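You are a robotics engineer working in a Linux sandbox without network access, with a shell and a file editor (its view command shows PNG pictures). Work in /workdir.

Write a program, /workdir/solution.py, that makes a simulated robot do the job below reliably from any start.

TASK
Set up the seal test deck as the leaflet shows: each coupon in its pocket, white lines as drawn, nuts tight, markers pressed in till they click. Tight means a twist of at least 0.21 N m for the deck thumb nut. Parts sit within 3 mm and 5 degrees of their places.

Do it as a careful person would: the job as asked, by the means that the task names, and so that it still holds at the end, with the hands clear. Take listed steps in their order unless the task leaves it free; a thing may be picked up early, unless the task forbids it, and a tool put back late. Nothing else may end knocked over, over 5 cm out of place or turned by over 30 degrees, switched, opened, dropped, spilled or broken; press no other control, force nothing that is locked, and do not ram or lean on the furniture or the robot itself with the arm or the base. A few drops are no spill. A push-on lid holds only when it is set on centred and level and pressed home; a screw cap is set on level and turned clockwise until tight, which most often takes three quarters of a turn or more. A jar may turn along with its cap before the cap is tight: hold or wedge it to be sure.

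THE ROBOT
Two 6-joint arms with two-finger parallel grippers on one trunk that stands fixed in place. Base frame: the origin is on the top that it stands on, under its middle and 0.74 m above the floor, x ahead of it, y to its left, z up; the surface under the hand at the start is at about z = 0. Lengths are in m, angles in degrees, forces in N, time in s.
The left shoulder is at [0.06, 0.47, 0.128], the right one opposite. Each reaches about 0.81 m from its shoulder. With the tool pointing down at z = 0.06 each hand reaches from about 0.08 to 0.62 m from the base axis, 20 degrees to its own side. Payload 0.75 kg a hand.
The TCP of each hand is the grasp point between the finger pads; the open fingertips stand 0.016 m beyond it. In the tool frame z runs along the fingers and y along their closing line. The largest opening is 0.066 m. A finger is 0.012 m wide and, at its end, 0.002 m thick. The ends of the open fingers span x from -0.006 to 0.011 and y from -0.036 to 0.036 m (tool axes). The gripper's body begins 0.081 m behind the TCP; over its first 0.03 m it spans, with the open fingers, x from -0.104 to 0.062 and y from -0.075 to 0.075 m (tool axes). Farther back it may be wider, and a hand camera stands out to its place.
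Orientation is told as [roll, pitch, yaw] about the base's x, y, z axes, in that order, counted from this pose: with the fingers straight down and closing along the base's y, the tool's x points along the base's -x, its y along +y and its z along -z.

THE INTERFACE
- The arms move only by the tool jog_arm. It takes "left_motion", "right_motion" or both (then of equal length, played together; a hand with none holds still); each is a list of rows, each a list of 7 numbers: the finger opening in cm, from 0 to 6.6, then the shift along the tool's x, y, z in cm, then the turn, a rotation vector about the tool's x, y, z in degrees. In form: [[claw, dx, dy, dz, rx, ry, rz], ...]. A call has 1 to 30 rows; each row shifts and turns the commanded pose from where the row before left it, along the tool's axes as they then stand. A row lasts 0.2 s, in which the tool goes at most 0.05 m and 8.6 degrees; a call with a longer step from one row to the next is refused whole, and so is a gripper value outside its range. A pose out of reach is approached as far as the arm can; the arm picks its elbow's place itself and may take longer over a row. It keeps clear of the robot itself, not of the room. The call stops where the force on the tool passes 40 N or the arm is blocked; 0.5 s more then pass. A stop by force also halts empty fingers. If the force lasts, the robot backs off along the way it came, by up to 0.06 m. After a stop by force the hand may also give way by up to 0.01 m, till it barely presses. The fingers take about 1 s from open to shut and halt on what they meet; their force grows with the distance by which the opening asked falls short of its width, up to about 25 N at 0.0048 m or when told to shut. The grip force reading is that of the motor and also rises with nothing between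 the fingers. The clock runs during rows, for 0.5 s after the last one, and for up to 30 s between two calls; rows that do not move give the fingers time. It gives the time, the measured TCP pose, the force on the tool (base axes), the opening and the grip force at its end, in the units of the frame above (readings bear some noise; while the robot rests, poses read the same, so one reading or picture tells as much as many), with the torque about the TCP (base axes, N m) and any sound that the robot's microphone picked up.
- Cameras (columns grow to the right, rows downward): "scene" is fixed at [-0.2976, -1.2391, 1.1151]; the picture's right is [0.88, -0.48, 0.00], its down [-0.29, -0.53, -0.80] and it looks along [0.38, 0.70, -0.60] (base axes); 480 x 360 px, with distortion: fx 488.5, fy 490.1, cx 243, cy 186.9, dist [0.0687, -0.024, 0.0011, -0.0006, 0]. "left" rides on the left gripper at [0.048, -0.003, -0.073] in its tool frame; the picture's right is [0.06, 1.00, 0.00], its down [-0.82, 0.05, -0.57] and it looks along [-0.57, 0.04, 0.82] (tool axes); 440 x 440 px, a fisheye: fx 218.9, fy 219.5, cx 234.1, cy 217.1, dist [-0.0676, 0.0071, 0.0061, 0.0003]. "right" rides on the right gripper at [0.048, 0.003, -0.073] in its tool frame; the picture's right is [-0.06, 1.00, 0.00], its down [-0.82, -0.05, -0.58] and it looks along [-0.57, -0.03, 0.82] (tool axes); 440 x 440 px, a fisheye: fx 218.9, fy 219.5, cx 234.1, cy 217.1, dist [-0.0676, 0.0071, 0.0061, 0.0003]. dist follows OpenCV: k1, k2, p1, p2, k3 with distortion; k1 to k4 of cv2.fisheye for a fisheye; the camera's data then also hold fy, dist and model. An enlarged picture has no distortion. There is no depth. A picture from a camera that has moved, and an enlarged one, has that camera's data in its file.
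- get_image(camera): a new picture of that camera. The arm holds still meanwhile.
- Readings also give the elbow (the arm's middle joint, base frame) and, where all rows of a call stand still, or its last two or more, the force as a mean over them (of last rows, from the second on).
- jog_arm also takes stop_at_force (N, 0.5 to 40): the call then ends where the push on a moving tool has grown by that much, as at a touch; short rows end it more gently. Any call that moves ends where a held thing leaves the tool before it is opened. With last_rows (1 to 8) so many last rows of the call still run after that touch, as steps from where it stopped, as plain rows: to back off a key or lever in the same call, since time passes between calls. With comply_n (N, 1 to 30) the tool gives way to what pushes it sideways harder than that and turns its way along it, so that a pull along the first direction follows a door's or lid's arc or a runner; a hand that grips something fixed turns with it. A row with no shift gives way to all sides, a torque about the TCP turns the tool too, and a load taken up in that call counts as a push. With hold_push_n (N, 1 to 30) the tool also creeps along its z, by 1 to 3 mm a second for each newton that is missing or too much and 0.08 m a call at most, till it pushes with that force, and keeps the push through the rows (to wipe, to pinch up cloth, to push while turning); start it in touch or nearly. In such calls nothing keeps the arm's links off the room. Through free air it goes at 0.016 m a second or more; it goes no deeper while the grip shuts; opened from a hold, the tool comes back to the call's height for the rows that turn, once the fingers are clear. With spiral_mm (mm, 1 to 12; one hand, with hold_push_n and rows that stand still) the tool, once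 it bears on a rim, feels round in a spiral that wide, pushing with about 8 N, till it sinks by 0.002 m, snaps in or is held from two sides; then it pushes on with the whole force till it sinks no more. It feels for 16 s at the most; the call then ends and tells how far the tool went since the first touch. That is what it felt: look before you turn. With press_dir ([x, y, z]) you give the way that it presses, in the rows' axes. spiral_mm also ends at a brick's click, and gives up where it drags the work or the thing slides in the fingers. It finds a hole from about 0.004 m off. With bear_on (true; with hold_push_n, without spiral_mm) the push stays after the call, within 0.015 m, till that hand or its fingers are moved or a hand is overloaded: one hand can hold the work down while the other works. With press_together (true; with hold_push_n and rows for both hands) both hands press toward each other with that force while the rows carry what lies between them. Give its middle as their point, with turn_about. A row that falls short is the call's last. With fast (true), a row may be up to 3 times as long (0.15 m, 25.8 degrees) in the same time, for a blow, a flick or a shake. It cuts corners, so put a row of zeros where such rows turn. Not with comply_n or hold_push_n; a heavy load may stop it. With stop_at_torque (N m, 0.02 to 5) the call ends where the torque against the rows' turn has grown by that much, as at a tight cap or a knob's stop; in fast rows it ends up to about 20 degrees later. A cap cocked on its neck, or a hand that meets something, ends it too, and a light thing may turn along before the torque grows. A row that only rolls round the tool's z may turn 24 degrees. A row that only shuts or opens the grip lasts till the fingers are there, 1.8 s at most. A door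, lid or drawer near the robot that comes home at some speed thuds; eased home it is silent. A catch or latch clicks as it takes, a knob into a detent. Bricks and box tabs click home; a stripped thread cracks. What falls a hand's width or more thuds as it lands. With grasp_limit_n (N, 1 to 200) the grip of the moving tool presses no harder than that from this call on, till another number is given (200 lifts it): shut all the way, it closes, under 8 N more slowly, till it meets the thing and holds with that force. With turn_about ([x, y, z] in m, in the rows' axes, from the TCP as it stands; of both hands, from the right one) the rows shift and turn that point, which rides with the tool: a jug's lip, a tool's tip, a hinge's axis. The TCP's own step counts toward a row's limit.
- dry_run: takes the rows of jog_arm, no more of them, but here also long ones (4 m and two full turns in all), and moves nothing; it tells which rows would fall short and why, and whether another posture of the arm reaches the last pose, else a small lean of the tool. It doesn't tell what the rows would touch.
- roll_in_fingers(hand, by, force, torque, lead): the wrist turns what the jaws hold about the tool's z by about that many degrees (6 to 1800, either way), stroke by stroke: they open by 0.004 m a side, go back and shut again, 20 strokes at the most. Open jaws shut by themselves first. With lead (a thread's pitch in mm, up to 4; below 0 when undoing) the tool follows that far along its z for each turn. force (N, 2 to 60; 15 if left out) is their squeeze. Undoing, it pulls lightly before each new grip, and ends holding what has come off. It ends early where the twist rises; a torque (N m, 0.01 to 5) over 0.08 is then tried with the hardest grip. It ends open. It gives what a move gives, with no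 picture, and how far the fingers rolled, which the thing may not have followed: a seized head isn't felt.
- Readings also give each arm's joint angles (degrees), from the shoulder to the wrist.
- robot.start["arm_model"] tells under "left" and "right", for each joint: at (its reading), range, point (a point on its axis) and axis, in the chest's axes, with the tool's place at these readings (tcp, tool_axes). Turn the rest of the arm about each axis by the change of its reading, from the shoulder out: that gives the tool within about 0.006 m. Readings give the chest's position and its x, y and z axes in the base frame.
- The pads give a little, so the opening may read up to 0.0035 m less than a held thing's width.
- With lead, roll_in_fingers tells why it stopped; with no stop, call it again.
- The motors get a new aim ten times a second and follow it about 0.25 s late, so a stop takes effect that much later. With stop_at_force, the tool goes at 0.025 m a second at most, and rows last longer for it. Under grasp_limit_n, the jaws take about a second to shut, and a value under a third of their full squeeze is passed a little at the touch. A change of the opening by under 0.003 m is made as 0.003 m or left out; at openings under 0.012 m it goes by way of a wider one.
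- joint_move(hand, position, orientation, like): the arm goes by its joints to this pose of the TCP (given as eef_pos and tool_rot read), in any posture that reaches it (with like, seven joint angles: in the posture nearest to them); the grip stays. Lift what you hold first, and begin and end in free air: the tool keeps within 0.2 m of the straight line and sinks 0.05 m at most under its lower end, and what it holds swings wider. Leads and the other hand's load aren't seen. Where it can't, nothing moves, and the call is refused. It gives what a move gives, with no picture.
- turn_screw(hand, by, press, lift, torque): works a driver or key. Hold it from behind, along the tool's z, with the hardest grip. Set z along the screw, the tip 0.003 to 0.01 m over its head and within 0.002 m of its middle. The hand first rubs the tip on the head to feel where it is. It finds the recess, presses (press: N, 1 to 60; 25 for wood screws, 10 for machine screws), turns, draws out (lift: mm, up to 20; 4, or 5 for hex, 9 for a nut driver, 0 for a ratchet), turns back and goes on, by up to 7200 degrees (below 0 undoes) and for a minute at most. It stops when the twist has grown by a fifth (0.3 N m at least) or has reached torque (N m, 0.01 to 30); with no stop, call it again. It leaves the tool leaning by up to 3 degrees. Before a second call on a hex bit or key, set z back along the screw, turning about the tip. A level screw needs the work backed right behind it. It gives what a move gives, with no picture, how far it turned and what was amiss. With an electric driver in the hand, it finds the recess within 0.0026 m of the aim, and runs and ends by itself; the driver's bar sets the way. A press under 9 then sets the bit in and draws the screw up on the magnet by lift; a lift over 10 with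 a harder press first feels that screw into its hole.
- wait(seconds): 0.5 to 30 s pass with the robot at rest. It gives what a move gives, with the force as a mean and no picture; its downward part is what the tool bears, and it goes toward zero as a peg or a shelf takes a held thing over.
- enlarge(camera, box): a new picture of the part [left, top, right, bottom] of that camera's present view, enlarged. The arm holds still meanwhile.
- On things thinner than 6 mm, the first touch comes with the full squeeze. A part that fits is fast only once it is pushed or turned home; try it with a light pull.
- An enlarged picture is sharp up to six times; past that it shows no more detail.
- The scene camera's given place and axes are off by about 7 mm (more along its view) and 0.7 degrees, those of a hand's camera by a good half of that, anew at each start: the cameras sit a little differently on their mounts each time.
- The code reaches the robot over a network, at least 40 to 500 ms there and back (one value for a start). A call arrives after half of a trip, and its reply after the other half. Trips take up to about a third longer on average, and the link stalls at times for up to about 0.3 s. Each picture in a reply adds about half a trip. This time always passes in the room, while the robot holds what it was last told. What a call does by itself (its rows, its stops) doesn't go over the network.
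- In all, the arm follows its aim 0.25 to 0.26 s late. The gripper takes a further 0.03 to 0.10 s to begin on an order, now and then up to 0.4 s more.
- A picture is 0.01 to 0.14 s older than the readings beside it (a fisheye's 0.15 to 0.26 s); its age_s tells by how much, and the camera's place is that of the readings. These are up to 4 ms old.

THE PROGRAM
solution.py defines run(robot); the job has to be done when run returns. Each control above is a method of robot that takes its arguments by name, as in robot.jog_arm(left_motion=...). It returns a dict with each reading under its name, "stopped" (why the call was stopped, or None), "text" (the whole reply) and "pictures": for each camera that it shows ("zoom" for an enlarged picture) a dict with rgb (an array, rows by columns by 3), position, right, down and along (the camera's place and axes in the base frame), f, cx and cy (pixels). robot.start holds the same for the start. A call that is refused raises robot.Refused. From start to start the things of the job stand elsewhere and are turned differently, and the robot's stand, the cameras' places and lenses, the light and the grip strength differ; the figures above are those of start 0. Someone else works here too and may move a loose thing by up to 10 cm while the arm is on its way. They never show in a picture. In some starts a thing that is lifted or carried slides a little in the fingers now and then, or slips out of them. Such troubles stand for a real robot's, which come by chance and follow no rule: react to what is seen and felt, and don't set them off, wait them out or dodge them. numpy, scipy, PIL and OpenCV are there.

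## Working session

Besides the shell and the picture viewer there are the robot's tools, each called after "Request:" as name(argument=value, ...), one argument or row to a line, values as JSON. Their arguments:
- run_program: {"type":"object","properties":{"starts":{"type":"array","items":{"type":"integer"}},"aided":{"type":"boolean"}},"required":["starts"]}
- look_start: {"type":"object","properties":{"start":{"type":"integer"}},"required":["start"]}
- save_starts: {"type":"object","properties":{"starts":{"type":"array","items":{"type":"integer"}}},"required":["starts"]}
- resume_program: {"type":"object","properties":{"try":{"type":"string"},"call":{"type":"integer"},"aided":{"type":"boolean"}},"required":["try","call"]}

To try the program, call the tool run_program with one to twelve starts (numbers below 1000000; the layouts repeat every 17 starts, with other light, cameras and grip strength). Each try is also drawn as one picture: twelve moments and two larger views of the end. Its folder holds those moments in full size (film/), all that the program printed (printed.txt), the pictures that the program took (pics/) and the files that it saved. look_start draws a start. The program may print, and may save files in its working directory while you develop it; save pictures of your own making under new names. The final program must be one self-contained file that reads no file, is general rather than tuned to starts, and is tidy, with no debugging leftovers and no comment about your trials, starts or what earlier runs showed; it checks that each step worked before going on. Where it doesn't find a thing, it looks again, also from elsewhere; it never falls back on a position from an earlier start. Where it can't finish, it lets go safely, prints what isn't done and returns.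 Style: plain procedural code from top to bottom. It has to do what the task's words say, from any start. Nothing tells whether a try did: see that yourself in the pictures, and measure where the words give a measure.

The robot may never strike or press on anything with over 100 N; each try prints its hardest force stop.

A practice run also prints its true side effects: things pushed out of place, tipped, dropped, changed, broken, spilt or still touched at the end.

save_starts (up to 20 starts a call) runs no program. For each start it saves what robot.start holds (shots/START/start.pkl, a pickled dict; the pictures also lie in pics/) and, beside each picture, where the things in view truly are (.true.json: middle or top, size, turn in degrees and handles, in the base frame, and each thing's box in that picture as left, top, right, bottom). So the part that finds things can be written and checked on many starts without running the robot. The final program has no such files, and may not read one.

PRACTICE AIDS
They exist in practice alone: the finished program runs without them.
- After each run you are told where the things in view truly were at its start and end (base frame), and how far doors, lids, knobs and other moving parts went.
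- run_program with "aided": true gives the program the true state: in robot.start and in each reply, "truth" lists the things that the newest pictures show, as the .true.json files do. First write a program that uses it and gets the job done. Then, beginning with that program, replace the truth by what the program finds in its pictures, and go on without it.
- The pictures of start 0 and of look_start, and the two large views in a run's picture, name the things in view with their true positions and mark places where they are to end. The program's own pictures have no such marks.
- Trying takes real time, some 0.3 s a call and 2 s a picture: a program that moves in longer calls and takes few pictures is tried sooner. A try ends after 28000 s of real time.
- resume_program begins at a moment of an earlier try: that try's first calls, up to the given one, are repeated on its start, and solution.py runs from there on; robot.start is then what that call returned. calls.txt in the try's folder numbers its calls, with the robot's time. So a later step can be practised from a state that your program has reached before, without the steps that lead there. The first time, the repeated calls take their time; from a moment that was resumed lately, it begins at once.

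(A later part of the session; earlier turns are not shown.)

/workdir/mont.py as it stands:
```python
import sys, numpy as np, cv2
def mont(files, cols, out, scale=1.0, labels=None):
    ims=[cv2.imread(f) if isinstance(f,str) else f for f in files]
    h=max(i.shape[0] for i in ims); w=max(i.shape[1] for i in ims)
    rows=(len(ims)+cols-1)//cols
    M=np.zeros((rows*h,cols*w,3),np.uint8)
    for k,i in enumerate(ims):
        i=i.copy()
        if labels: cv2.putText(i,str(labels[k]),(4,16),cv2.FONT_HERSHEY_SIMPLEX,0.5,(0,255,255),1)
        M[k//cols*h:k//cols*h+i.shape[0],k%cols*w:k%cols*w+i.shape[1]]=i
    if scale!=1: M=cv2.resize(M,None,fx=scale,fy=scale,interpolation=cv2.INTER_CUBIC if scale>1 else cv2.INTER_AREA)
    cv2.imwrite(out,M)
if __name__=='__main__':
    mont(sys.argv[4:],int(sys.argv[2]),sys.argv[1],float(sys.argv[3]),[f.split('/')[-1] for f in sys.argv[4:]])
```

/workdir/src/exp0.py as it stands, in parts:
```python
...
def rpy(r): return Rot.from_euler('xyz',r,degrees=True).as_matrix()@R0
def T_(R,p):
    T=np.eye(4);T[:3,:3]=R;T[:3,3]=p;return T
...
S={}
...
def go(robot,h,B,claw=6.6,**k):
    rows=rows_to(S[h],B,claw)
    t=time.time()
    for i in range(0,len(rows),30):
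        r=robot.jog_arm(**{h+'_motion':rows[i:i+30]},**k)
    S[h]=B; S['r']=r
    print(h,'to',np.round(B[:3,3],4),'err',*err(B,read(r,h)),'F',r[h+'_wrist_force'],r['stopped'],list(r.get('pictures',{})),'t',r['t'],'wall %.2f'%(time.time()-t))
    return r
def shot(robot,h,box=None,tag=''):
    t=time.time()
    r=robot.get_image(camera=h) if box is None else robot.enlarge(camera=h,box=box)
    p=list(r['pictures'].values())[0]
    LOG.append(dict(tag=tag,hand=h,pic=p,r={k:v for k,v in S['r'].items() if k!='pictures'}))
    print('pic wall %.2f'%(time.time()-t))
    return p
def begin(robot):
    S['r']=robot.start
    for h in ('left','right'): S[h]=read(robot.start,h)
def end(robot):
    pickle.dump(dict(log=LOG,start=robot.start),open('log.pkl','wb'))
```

View /workdir/v/a.png

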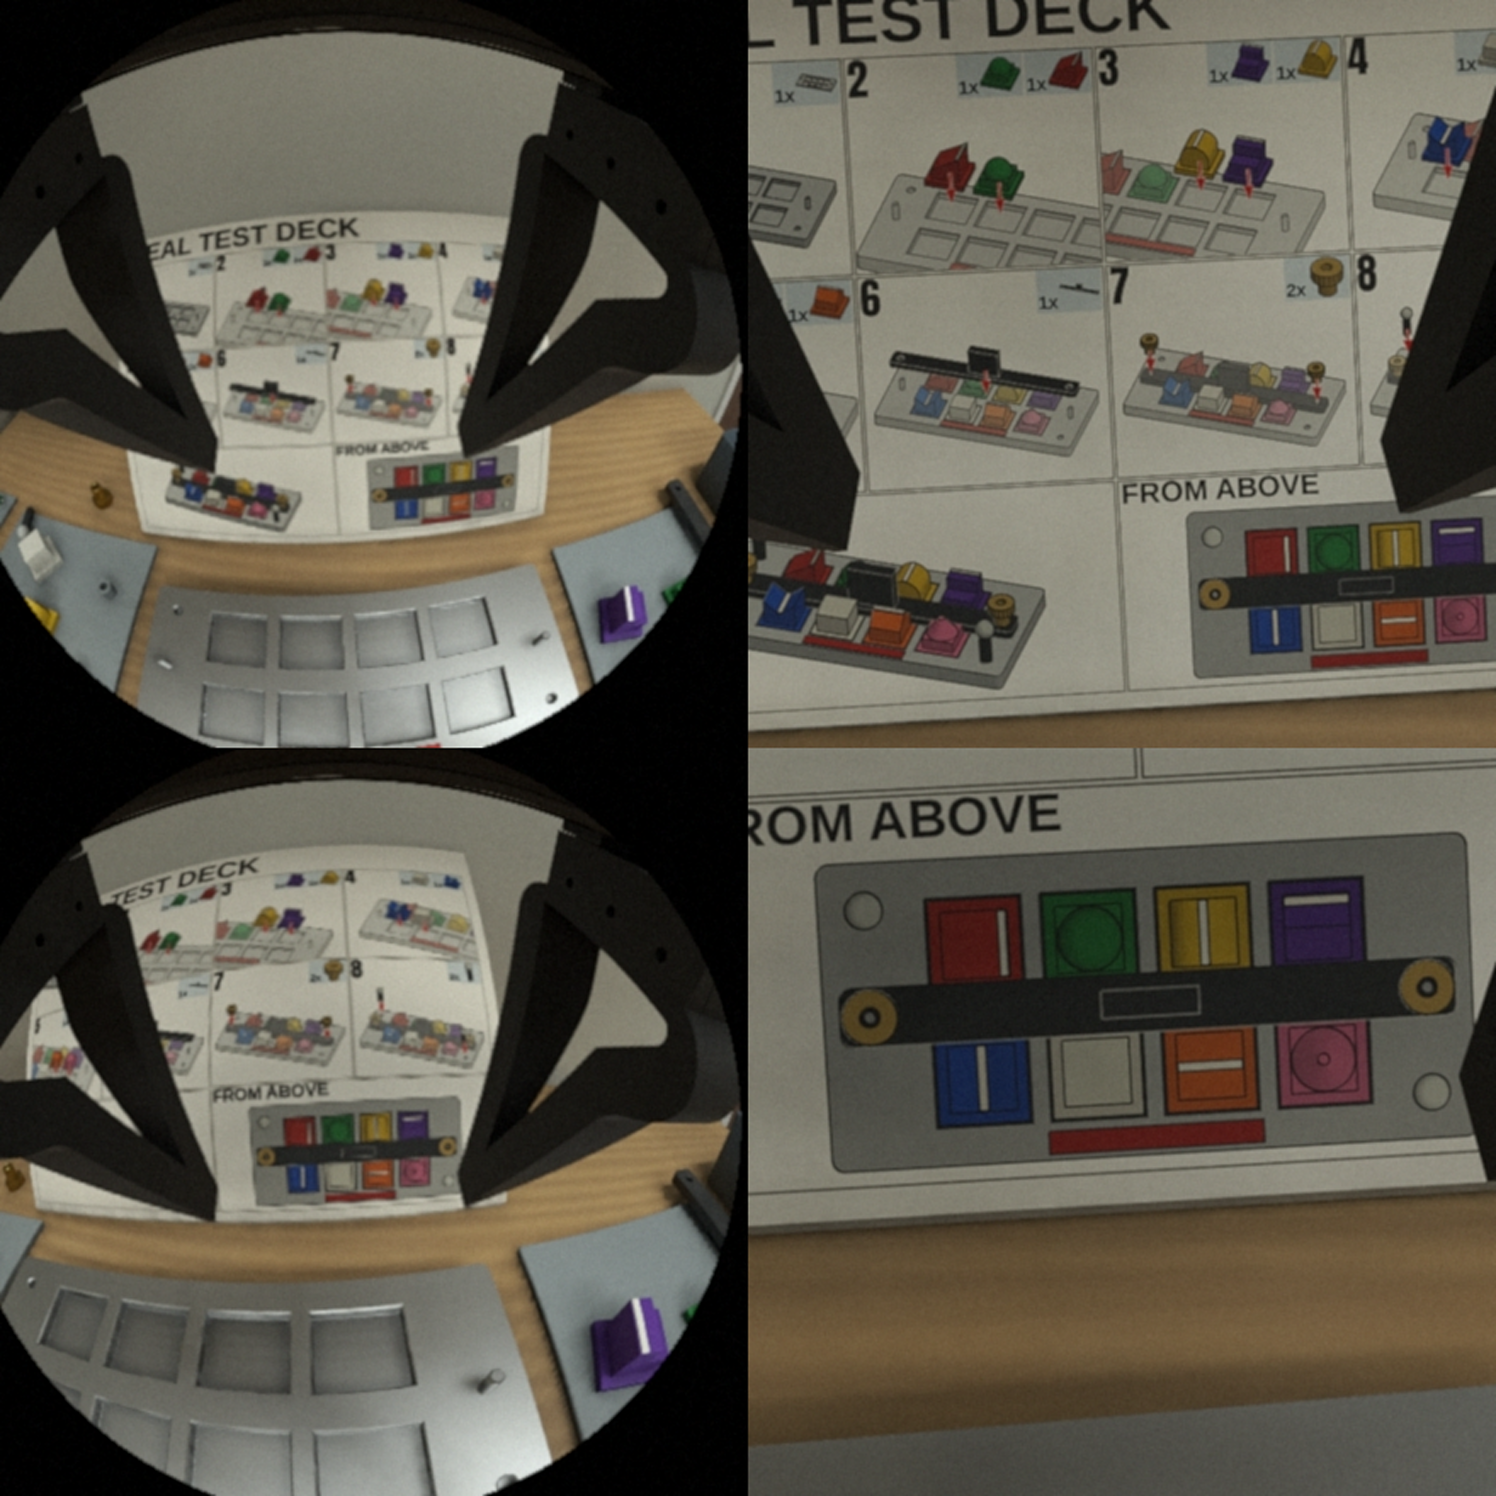

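```bash
cd /workdir; cat >> src/exp0.py <<'EOF'
def truth(robot,name): return [t for t in robot.start['truth'] if t['name']==name]
CAMP=np.array([0.048,0,-0.073])
def view(robot,h,P,d,yaw,pitch,half=None,tag='',back=0.0,raw=False):
    R=Rot.from_euler('z',yaw,degrees=True).as_matrix()@rpy([0,pitch,0])
    a=np.radians(35-back); u=np.array([-np.sin(a),0,np.cos(a)])
    p=np.array(P)-R@(CAMP+u*d)
    go(robot,h,T_(R,p))
    pic=shot(robot,h,tag=tag+'_raw')
    if half:
        v=np.array(P)-pic['position']; c=np.array([v@pic['right'],v@pic['down'],v@pic['along']])
        th=np.arctan2(np.hypot(c[0],c[1]),c[2]); uv=c[:2]/np.hypot(c[0],c[1])*th*pic['f']+[pic['cx'],pic['cy']]
        w=half/d*pic['f']
        shot(robot,h,[float(uv[0]-w),float(uv[1]-w),float(uv[0]+w),float(uv[1]+w)],tag)
def up(robot,h,z=0.16):
    B=S[h].copy(); B[2,3]=max(B[2,3],z); go(robot,h,B)
EOF
cat src/exp0.py > solution.py; cat >> solution.py <<'EOF'
def run(robot):
    begin(robot)
    go(robot,'left',T_(rpy([0,0,0]),[0.30,0.3,0.2]))
    D=np.array(truth(robot,'deck plate')[0]['centre']); D[2]=0.015
    for off,d,yaw,pitch,half in (([0,0,0],0.3,0,10,0.18),([0,-0.09,0],0.2,30,0,0.08),([-0.03,-0.09,0],0.14,0,0,0.04),([-0.03,-0.09,0],0.14,90,0,0.04),([0,-0.14,0],0.14,60,-20,0.03),([-0.05,-0.14,0],0.14,0,0,0.03),([0,-0.14,0],0.16,0,-25,0.03)):
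        view(robot,'right',D+off,d,yaw,pitch,half,'deck',back=10)
    up(robot,'right')
    for n in ('step','groove','dome','ridge'):
        t=truth(robot,n+' coupon')[0]; y=(t['yaw']+45)%90-45
        for yaw,pitch in ((y,-20),(y+90,-20),(y+40,0)):
            view(robot,'right',t['centre'],0.18,yaw,pitch,0.048,n,back=10)
    up(robot,'right')
    t=truth(robot,'clamp bar')[0]
    view(robot,'right',t['centre'],0.3,90,10,0.18,'bar',back=10)
    view(robot,'right',t['centre'],0.2,-60,-20,0.06,'bar',back=10)
    view(robot,'right',np.array(t['centre'])+[0.14,0,-0.02],0.2,-30,0,0.04,'bar',back=10)
    up(robot,'right')
    go(robot,'right',T_(rpy([0,0,0]),[0.30,-0.3,0.2]))
    for n in ('barrel','flat','ramp','cone'):
        t=truth(robot,n+' coupon')[0]; y=(t['yaw']+45)%90-45
        for yaw,pitch in ((y,-20),(y-90,-20),(y-40,0)):
            view(robot,'left',t['centre'],0.18,yaw,pitch,0.048,n,back=10)
    for t in truth(robot,'deck thumb nut'):
        up(robot,'left')
        for yaw,pitch in ((-40,-30),(-40,10)):
            view(robot,'left',t['centre'],0.16,yaw,pitch,0.03,'nut',back=10)
    for t in truth(robot,'tracking marker'):
        up(robot,'left')
        for yaw,pitch in ((-60,0),(30,0)):
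            view(robot,'left',t['centre'],0.15,yaw,pitch,0.045,'marker',back=10)
    up(robot,'left')
    for c in (6.6,4.5,3.0,1.0,0):
        S['r']=robot.jog_arm(left_motion=[[c,0,0,0,0,0,0]]*3); print(S['r']['left_gripper_width'],S['r']['left_gripper_force'])
        shot(robot,'left',tag='fing%.1f'%c); shot(robot,'left',[140,130,330,320],tag='fing%.1f'%c)
    end(robot)
EOF
```

```text
(no output)
```

Request:
run_program(
  starts=[0],
  aided=true,
)

```text
start 0: the program ran to its end; ended at 158 s after 151 calls; force stops 0; side effects: none; picture: runs/005_start0/film.png
truly, at the start (base frame, m): deck plate middle [0.38, -0.016, 0.021], turned -87.0 degrees; ramp coupon middle [0.318, 0.436, 0.025], turned -94.0 degrees; dome coupon middle [0.365, -0.339, 0.026], turned -90.0 degrees; barrel coupon middle [0.36, 0.289, 0.027], turned -90.0 degrees; step coupon middle [0.382, -0.252, 0.027], turned 75.0 degrees; groove coupon middle [0.3, -0.257, 0.026], turned 101.0 degrees; flat coupon middle [0.439, 0.325, 0.023], turned -32.0 degrees; ridge coupon middle [0.228, -0.269, 0.027], turned 170.0 degrees; cone coupon middle [0.291, 0.198, 0.027], turned 152.0 degrees; clamp bar middle [0.356, -0.414, 0.043], turned 0.0 degrees; deck thumb nut middle [0.551, 0.285, 0.014], turned 168.0 degrees; tracking marker middle [0.248, 0.367, 0.016], turned -156.0 degrees; deck thumb nut middle [0.187, 0.185, 0.014], turned -32.0 degrees; tracking marker middle [0.478, 0.386, 0.016], turned -50.0 degrees; coupon board middle [0.37, 0.299, 0.011], turned -90.0 degrees; deck leaflet middle [0.618, -0.002, 0.133], turned -88.0 degrees
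truly, at the end (base frame, m): deck plate middle [0.38, -0.016, 0.021], turned -87.0 degrees; ramp coupon middle [0.318, 0.436, 0.025], turned -94.0 degrees; dome coupon middle [0.365, -0.339, 0.026], turned -90.0 degrees; barrel coupon middle [0.36, 0.289, 0.027], turned -90.0 degrees; step coupon middle [0.382, -0.252, 0.027], turned 75.0 degrees; groove coupon middle [0.3, -0.257, 0.026], turned 101.0 degrees; flat coupon middle [0.439, 0.325, 0.023], turned -32.0 degrees; ridge coupon middle [0.228, -0.269, 0.027], turned 170.0 degrees; cone coupon middle [0.291, 0.198, 0.027], turned 152.0 degrees; clamp bar middle [0.356, -0.414, 0.043], turned 0.0 degrees; deck thumb nut middle [0.551, 0.285, 0.014], turned 168.0 degrees; tracking marker middle [0.248, 0.367, 0.016], turned -156.0 degrees; deck thumb nut middle [0.187, 0.185, 0.014], turned -32.0 degrees; tracking marker middle [0.478, 0.386, 0.016], turned -50.0 degrees; green hose plug middle [0.498, 0.492, 0.015], turned 0.0 degrees; green hose plug middle [0.46, 0.492, 0.015], turned -179.0 degrees
555 0.1151] err [-0.2  0.  -1.7] [-0.99 -0.01 -0.3 ] F [1.8, 0.7, -0.6] None [] t 103.1 wall 1.11
pic wall 0.68
pic wall 0.66
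left to [0.2405 0.2249 0.1021] err [-3.3  4.6 -1.8] [0.56 0.04 0.07] F [-0.1, 3.1, -0.6] None [] t 106.0 wall 1.19
pic wall 0.84
pic wall 0.65
left to [0.3179 0.2485 0.1021] err [-5.1 -1.4 -0.4] [ 0.04  0.08 -0.03] F [-2.2, 0.7, -0.2] None [] t 110.0 wall 1.80
pic wall 1.04
pic wall 0.74
left to [0.2805 0.224  0.1171] err [-1.9  2.6  0.3] [-0.11 -0.26 -0.3 ] F [-1.8, 2.7, -0.5] None [] t 112.9 wall 1.54
pic wall 1.04
pic wall 0.68
left to [0.2805 0.224  0.16  ] err [-1.2  2.6 -5.3] [ 0.74  0.3  -0.2 ] F [0.6, 0.7, -2.0] None [] t 114.6 wall 0.82
left to [0.5104 0.3191 0.0666] err [-7.4 -3.  -0.6] [-0.07  0.59 -0.85] F [-3.4, 0.0, -0.8] None [] t 117.2 wall 1.49
pic wall 0.78
pic wall 0.58
left to [0.5458 0.2894 0.0883] err [0.4 2.1 2.3] [-0.84 -0.08  0.1 ] F [-4.1, 2.2, 1.3] None [] t 119.7 wall 1.18
pic wall 0.91
pic wall 0.61
left to [0.5458 0.2894 0.16  ] err [ 0.1  0.2 -2.3] [-0.25  0.47  0.19] F [-5.8, 2.4, -1.6] None [] t 121.6 wall 0.78
left to [0.1464 0.2191 0.0666] err [30.1  4.8  6.3] [ 2.15  1.59 -0.06] F [1.3, -2.3, -0.5] None [] t 125.2 wall 1.80
pic wall 0.72
pic wall 0.69
left to [0.1818 0.1894 0.0883] err [26.9  6.1  3.9] [ 1.79  1.36 -0.5 ] F [-1.7, 1.8, -0.6] None [] t 127.7 wall 0.96
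pic wall 0.87
pic wall 0.60
left to [0.1818 0.1894 0.16  ] err [28.8  2.5 -3.5] [ 2.72  2.28 -1.02] F [-0.7, 0.8, -0.8] None [] t 129.6 wall 0.73
left to [0.2403 0.3803 0.0789] err [30.4  1.8  8.1] [ 1.4   2.19 -0.18] F [2.0, -1.0, 0.1] None [] t 131.9 wall 1.13
pic wall 0.79
pic wall 0.67
left to [0.2347 0.3593 0.0789] err [27.8  5.4  7.7] [ 1.19  1.95 -0.62] F [-1.4, 0.2, -0.3] None [] t 135.9 wall 1.57
pic wall 0.94
pic wall 0.61
left to [0.2347 0.3593 0.16  ] err [29.8  4.   2.5] [ 1.68  2.7  -0.24] F [-0.9, 1.3, -1.6] None [] t 137.9 wall 0.66
left to [0.4703 0.3993 0.0789] err [25.2 -0.1 -0. ] [ 1.15  2.62 -0.17] F [-3.0, 0.6, 0.0] None [] t 141.2 wall 1.54
pic wall 0.70
pic wall 0.59
left to [0.4647 0.3783 0.0789] err [29.6  4.2  0.3] [ 1.08  2.34 -0.53] F [0.4, 0.2, 0.5] None [] t 145.2 wall 1.74
pic wall 0.92
pic wall 0.67
left to [0.4647 0.3783 0.16  ] err [ 28.9   2.  -11. ] [ 1.48  3.85 -0.37] F [-0.3, 0.1, -2.1] None [] t 147.1 wall 0.73
0.066 0.0
pic wall 0.67
pic wall 0.60
0.045 0.0
pic wall 0.69
pic wall 0.58
0.03 0.1
pic wall 0.87
pic wall 0.56
0.01 0.0
pic wall 0.63
pic wall 0.64
0.0 19.4
pic wall 0.69
pic wall 0.66
```

```bash
cd /workdir; d=$(ls -d runs/* | tail -1); echo $d; cat > showlog.py <<'EOF'
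import pickle,cv2,sys,re
from mont import mont
L=pickle.load(open(sys.argv[1]+'/log.pkl','rb'))['log']
I=[i for i,l in enumerate(L) if re.fullmatch(sys.argv[2],l['tag'])]
mont([cv2.rotate(L[i]['pic']['rgb'][:,:,::-1].copy(),cv2.ROTATE_180) for i in I],int(sys.argv[3]),sys.argv[5] if len(sys.argv)>5 else 'v/a.png',float(sys.argv[4]),[f"{i} {L[i]['tag']}" for i in I])
EOF
python3 showlog.py $d 'deck|bar' 4 1.0; python3 showlog.py $d 'step|groove|dome|ridge|barrel|flat|ramp|cone' 6 0.75 v/b.png
```

```text
runs/005_start0
```

View /workdir/v/a.png

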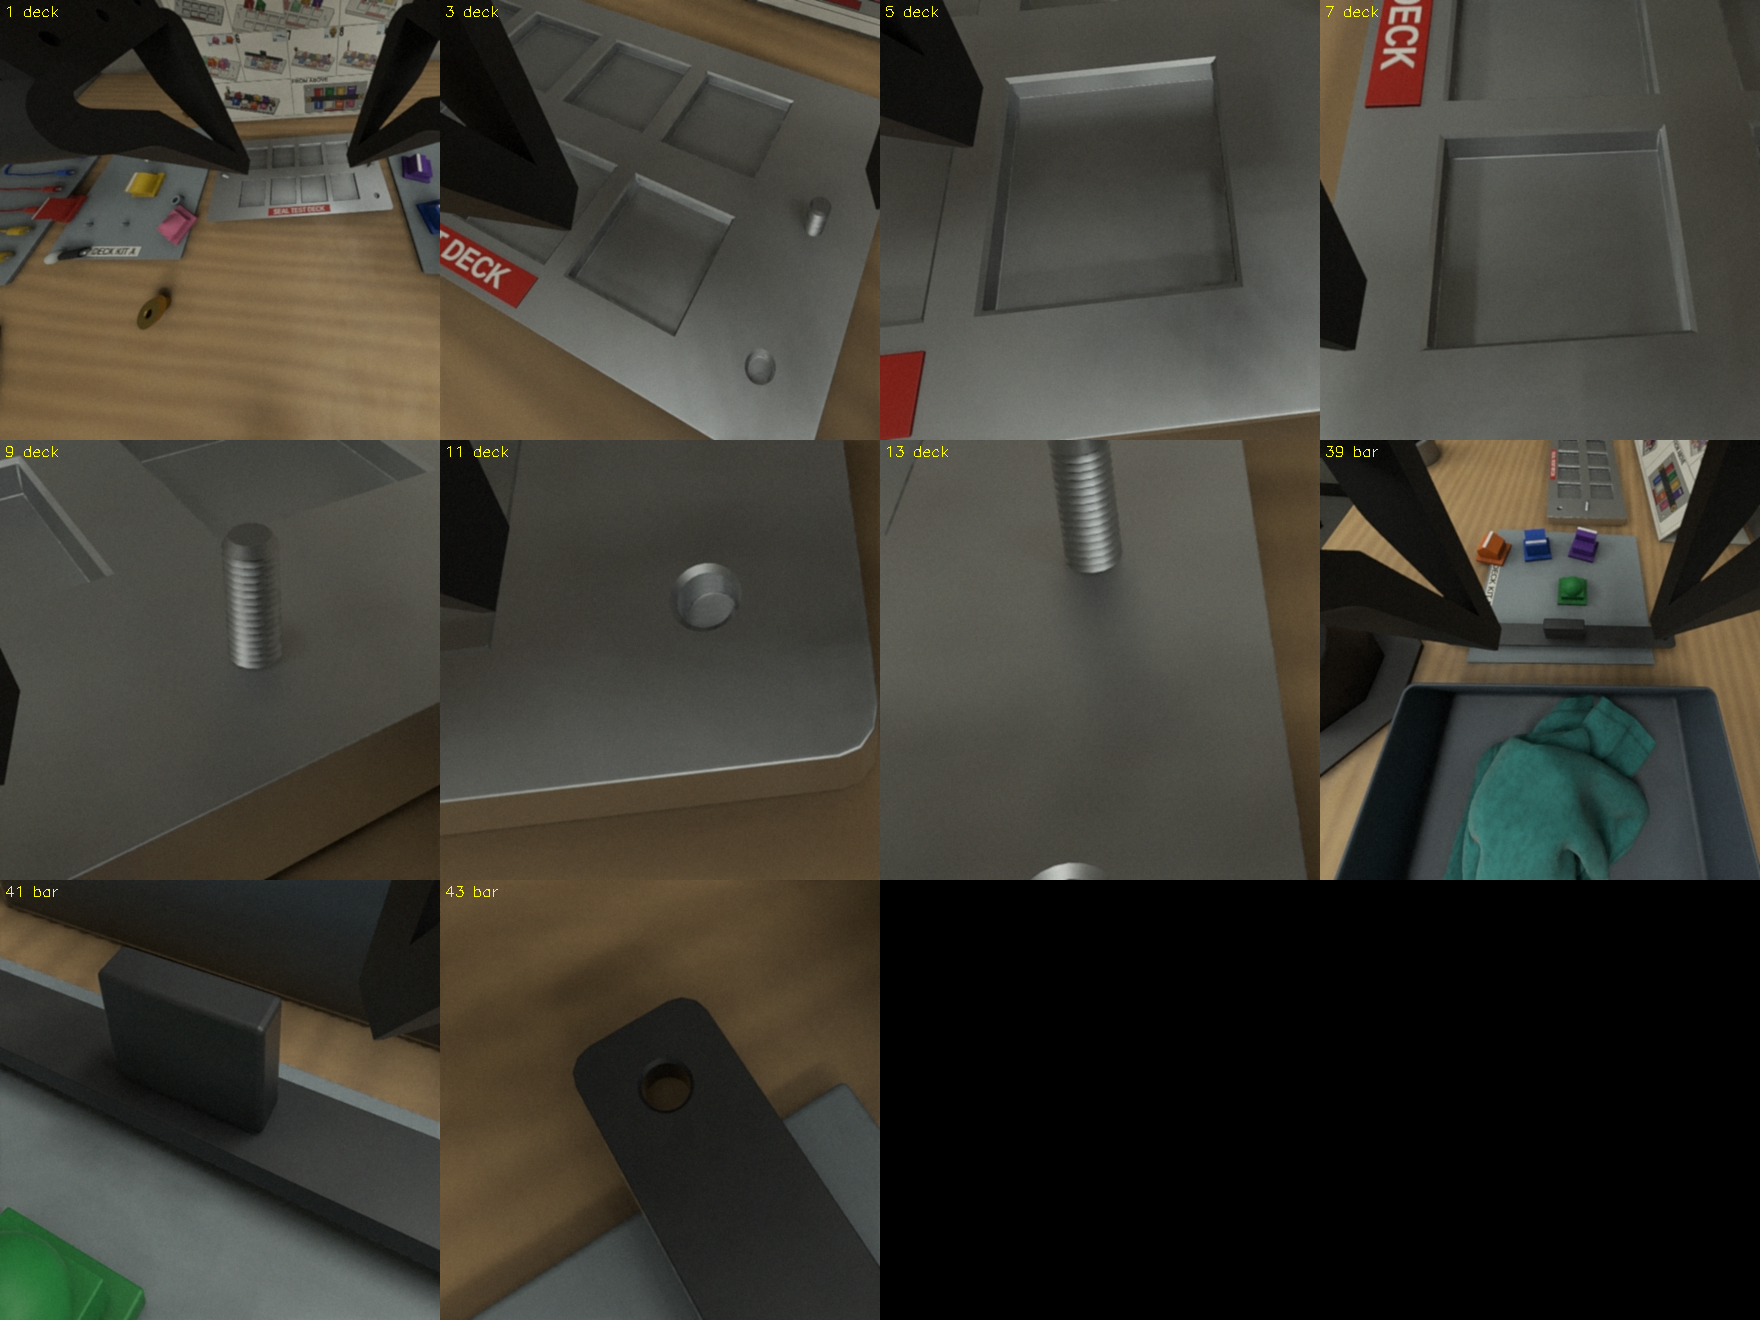

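View /workdir/v/b.png

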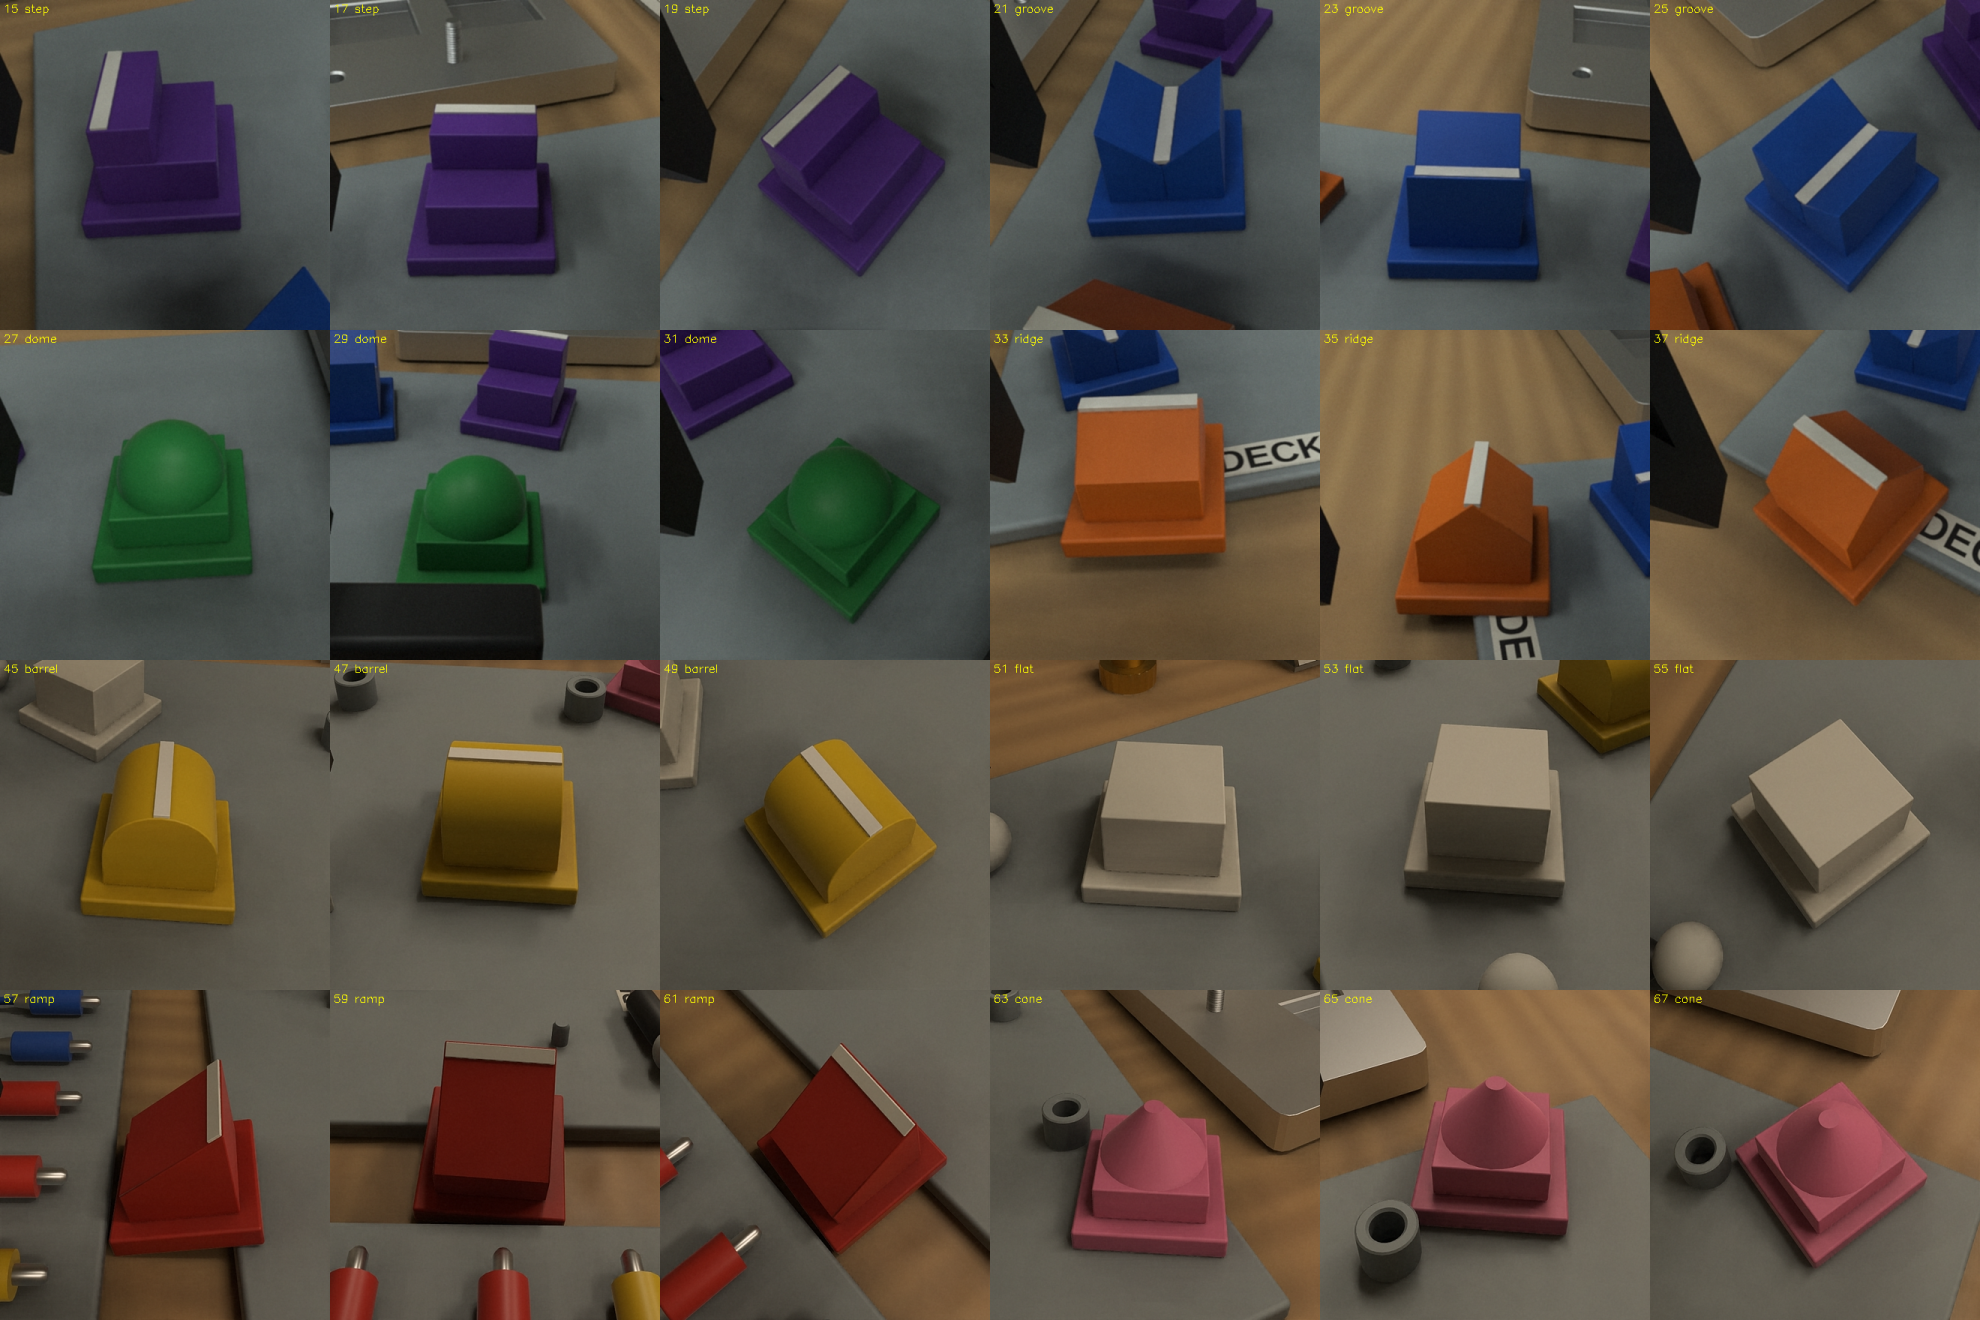

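```bash
cd /workdir; python3 showlog.py runs/005_start0 'nut|marker' 4 1.0; python3 showlog.py runs/005_start0 'fing.*' 5 0.8 v/b.png; python3 - <<'EOF'
import pickle
L=pickle.load(open('runs/005_start0/log.pkl','rb'))['log']
seen=set()
for i,l in enumerate(L):
    ex=[x for x in l['r']['text'].split('\n') if not x.startswith(('t:','left_','right_','chest','right joints','left joints','truth'))]
    if ex: print(i,l['tag'],ex)
print(L[72]['r']['text'])
EOF
```

```text
0 deck_raw ['right hand out of reach, approached as far as the arm can: row 2 (row 2: the arm is stretched; short by 0.019 m and 3.0 degrees)']
1 deck ['right hand out of reach, approached as far as the arm can: row 2 (row 2: the arm is stretched; short by 0.019 m and 3.0 degrees)']
32 ridge_raw ["right hand out of reach, approached as far as the arm can: row 8 (row 8: the arm would meet the robot's body; short by 0.005 m and 1.0 degrees)"]
33 ridge ["right hand out of reach, approached as far as the arm can: row 8 (row 8: the arm would meet the robot's body; short by 0.005 m and 1.0 degrees)"]
72 nut_raw ["left hand out of reach, approached as far as the arm can: row 14 (row 14: the arm would meet the robot's body; short by 0.03 m and 3.0 degrees)"]
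73 nut ["left hand out of reach, approached as far as the arm can: row 14 (row 14: the arm would meet the robot's body; short by 0.03 m and 3.0 degrees)"]
t: 125.2
left_eef_pos: [0.1765, 0.2239, 0.0729]
left_tool_rot: [0.7, -27.4, -40.4]
left_wrist_force: [1.3, -2.3, -0.5]
left_moment: [0.05, 0.01, 0.0]
left_gripper_width: 0.066
left_gripper_force: 0.1
left_joint angles: [76.5, -19.9, 0.0, 146.8, -29.7, 34.5, 58.1]
left_elbow: [0.0489, 0.5149, 0.4299]
left hand out of reach, approached as far as the arm can: row 14 (row 14: the arm would meet the robot's body; short by 0.03 m and 3.0 degrees)
right_eef_pos: [0.3079, -0.3175, 0.1936]
right_tool_rot: [0.3, -2.8, 1.6]
right_wrist_force: [0.1, -0.1, 1.0]
right_moment: [0.03, -0.01, 0.0]
right_gripper_width: 0.066
right_gripper_force: 0.1
right_joint angles: [32.4, -14.1, 0.0, 111.8, -1.2, 79.8, 30.9]
right_elbow: [0.0469, -0.478, 0.434]
left joints allow a turn about the tool's z of: [0.0, -110.0]
chest position: [-0.0001, 0.0001, 0.1279]
chest axes: [[1.0, 0.0, 0.0], [0.0, 1.0, 0.0], [0.0, 0.0, 1.0]]
```

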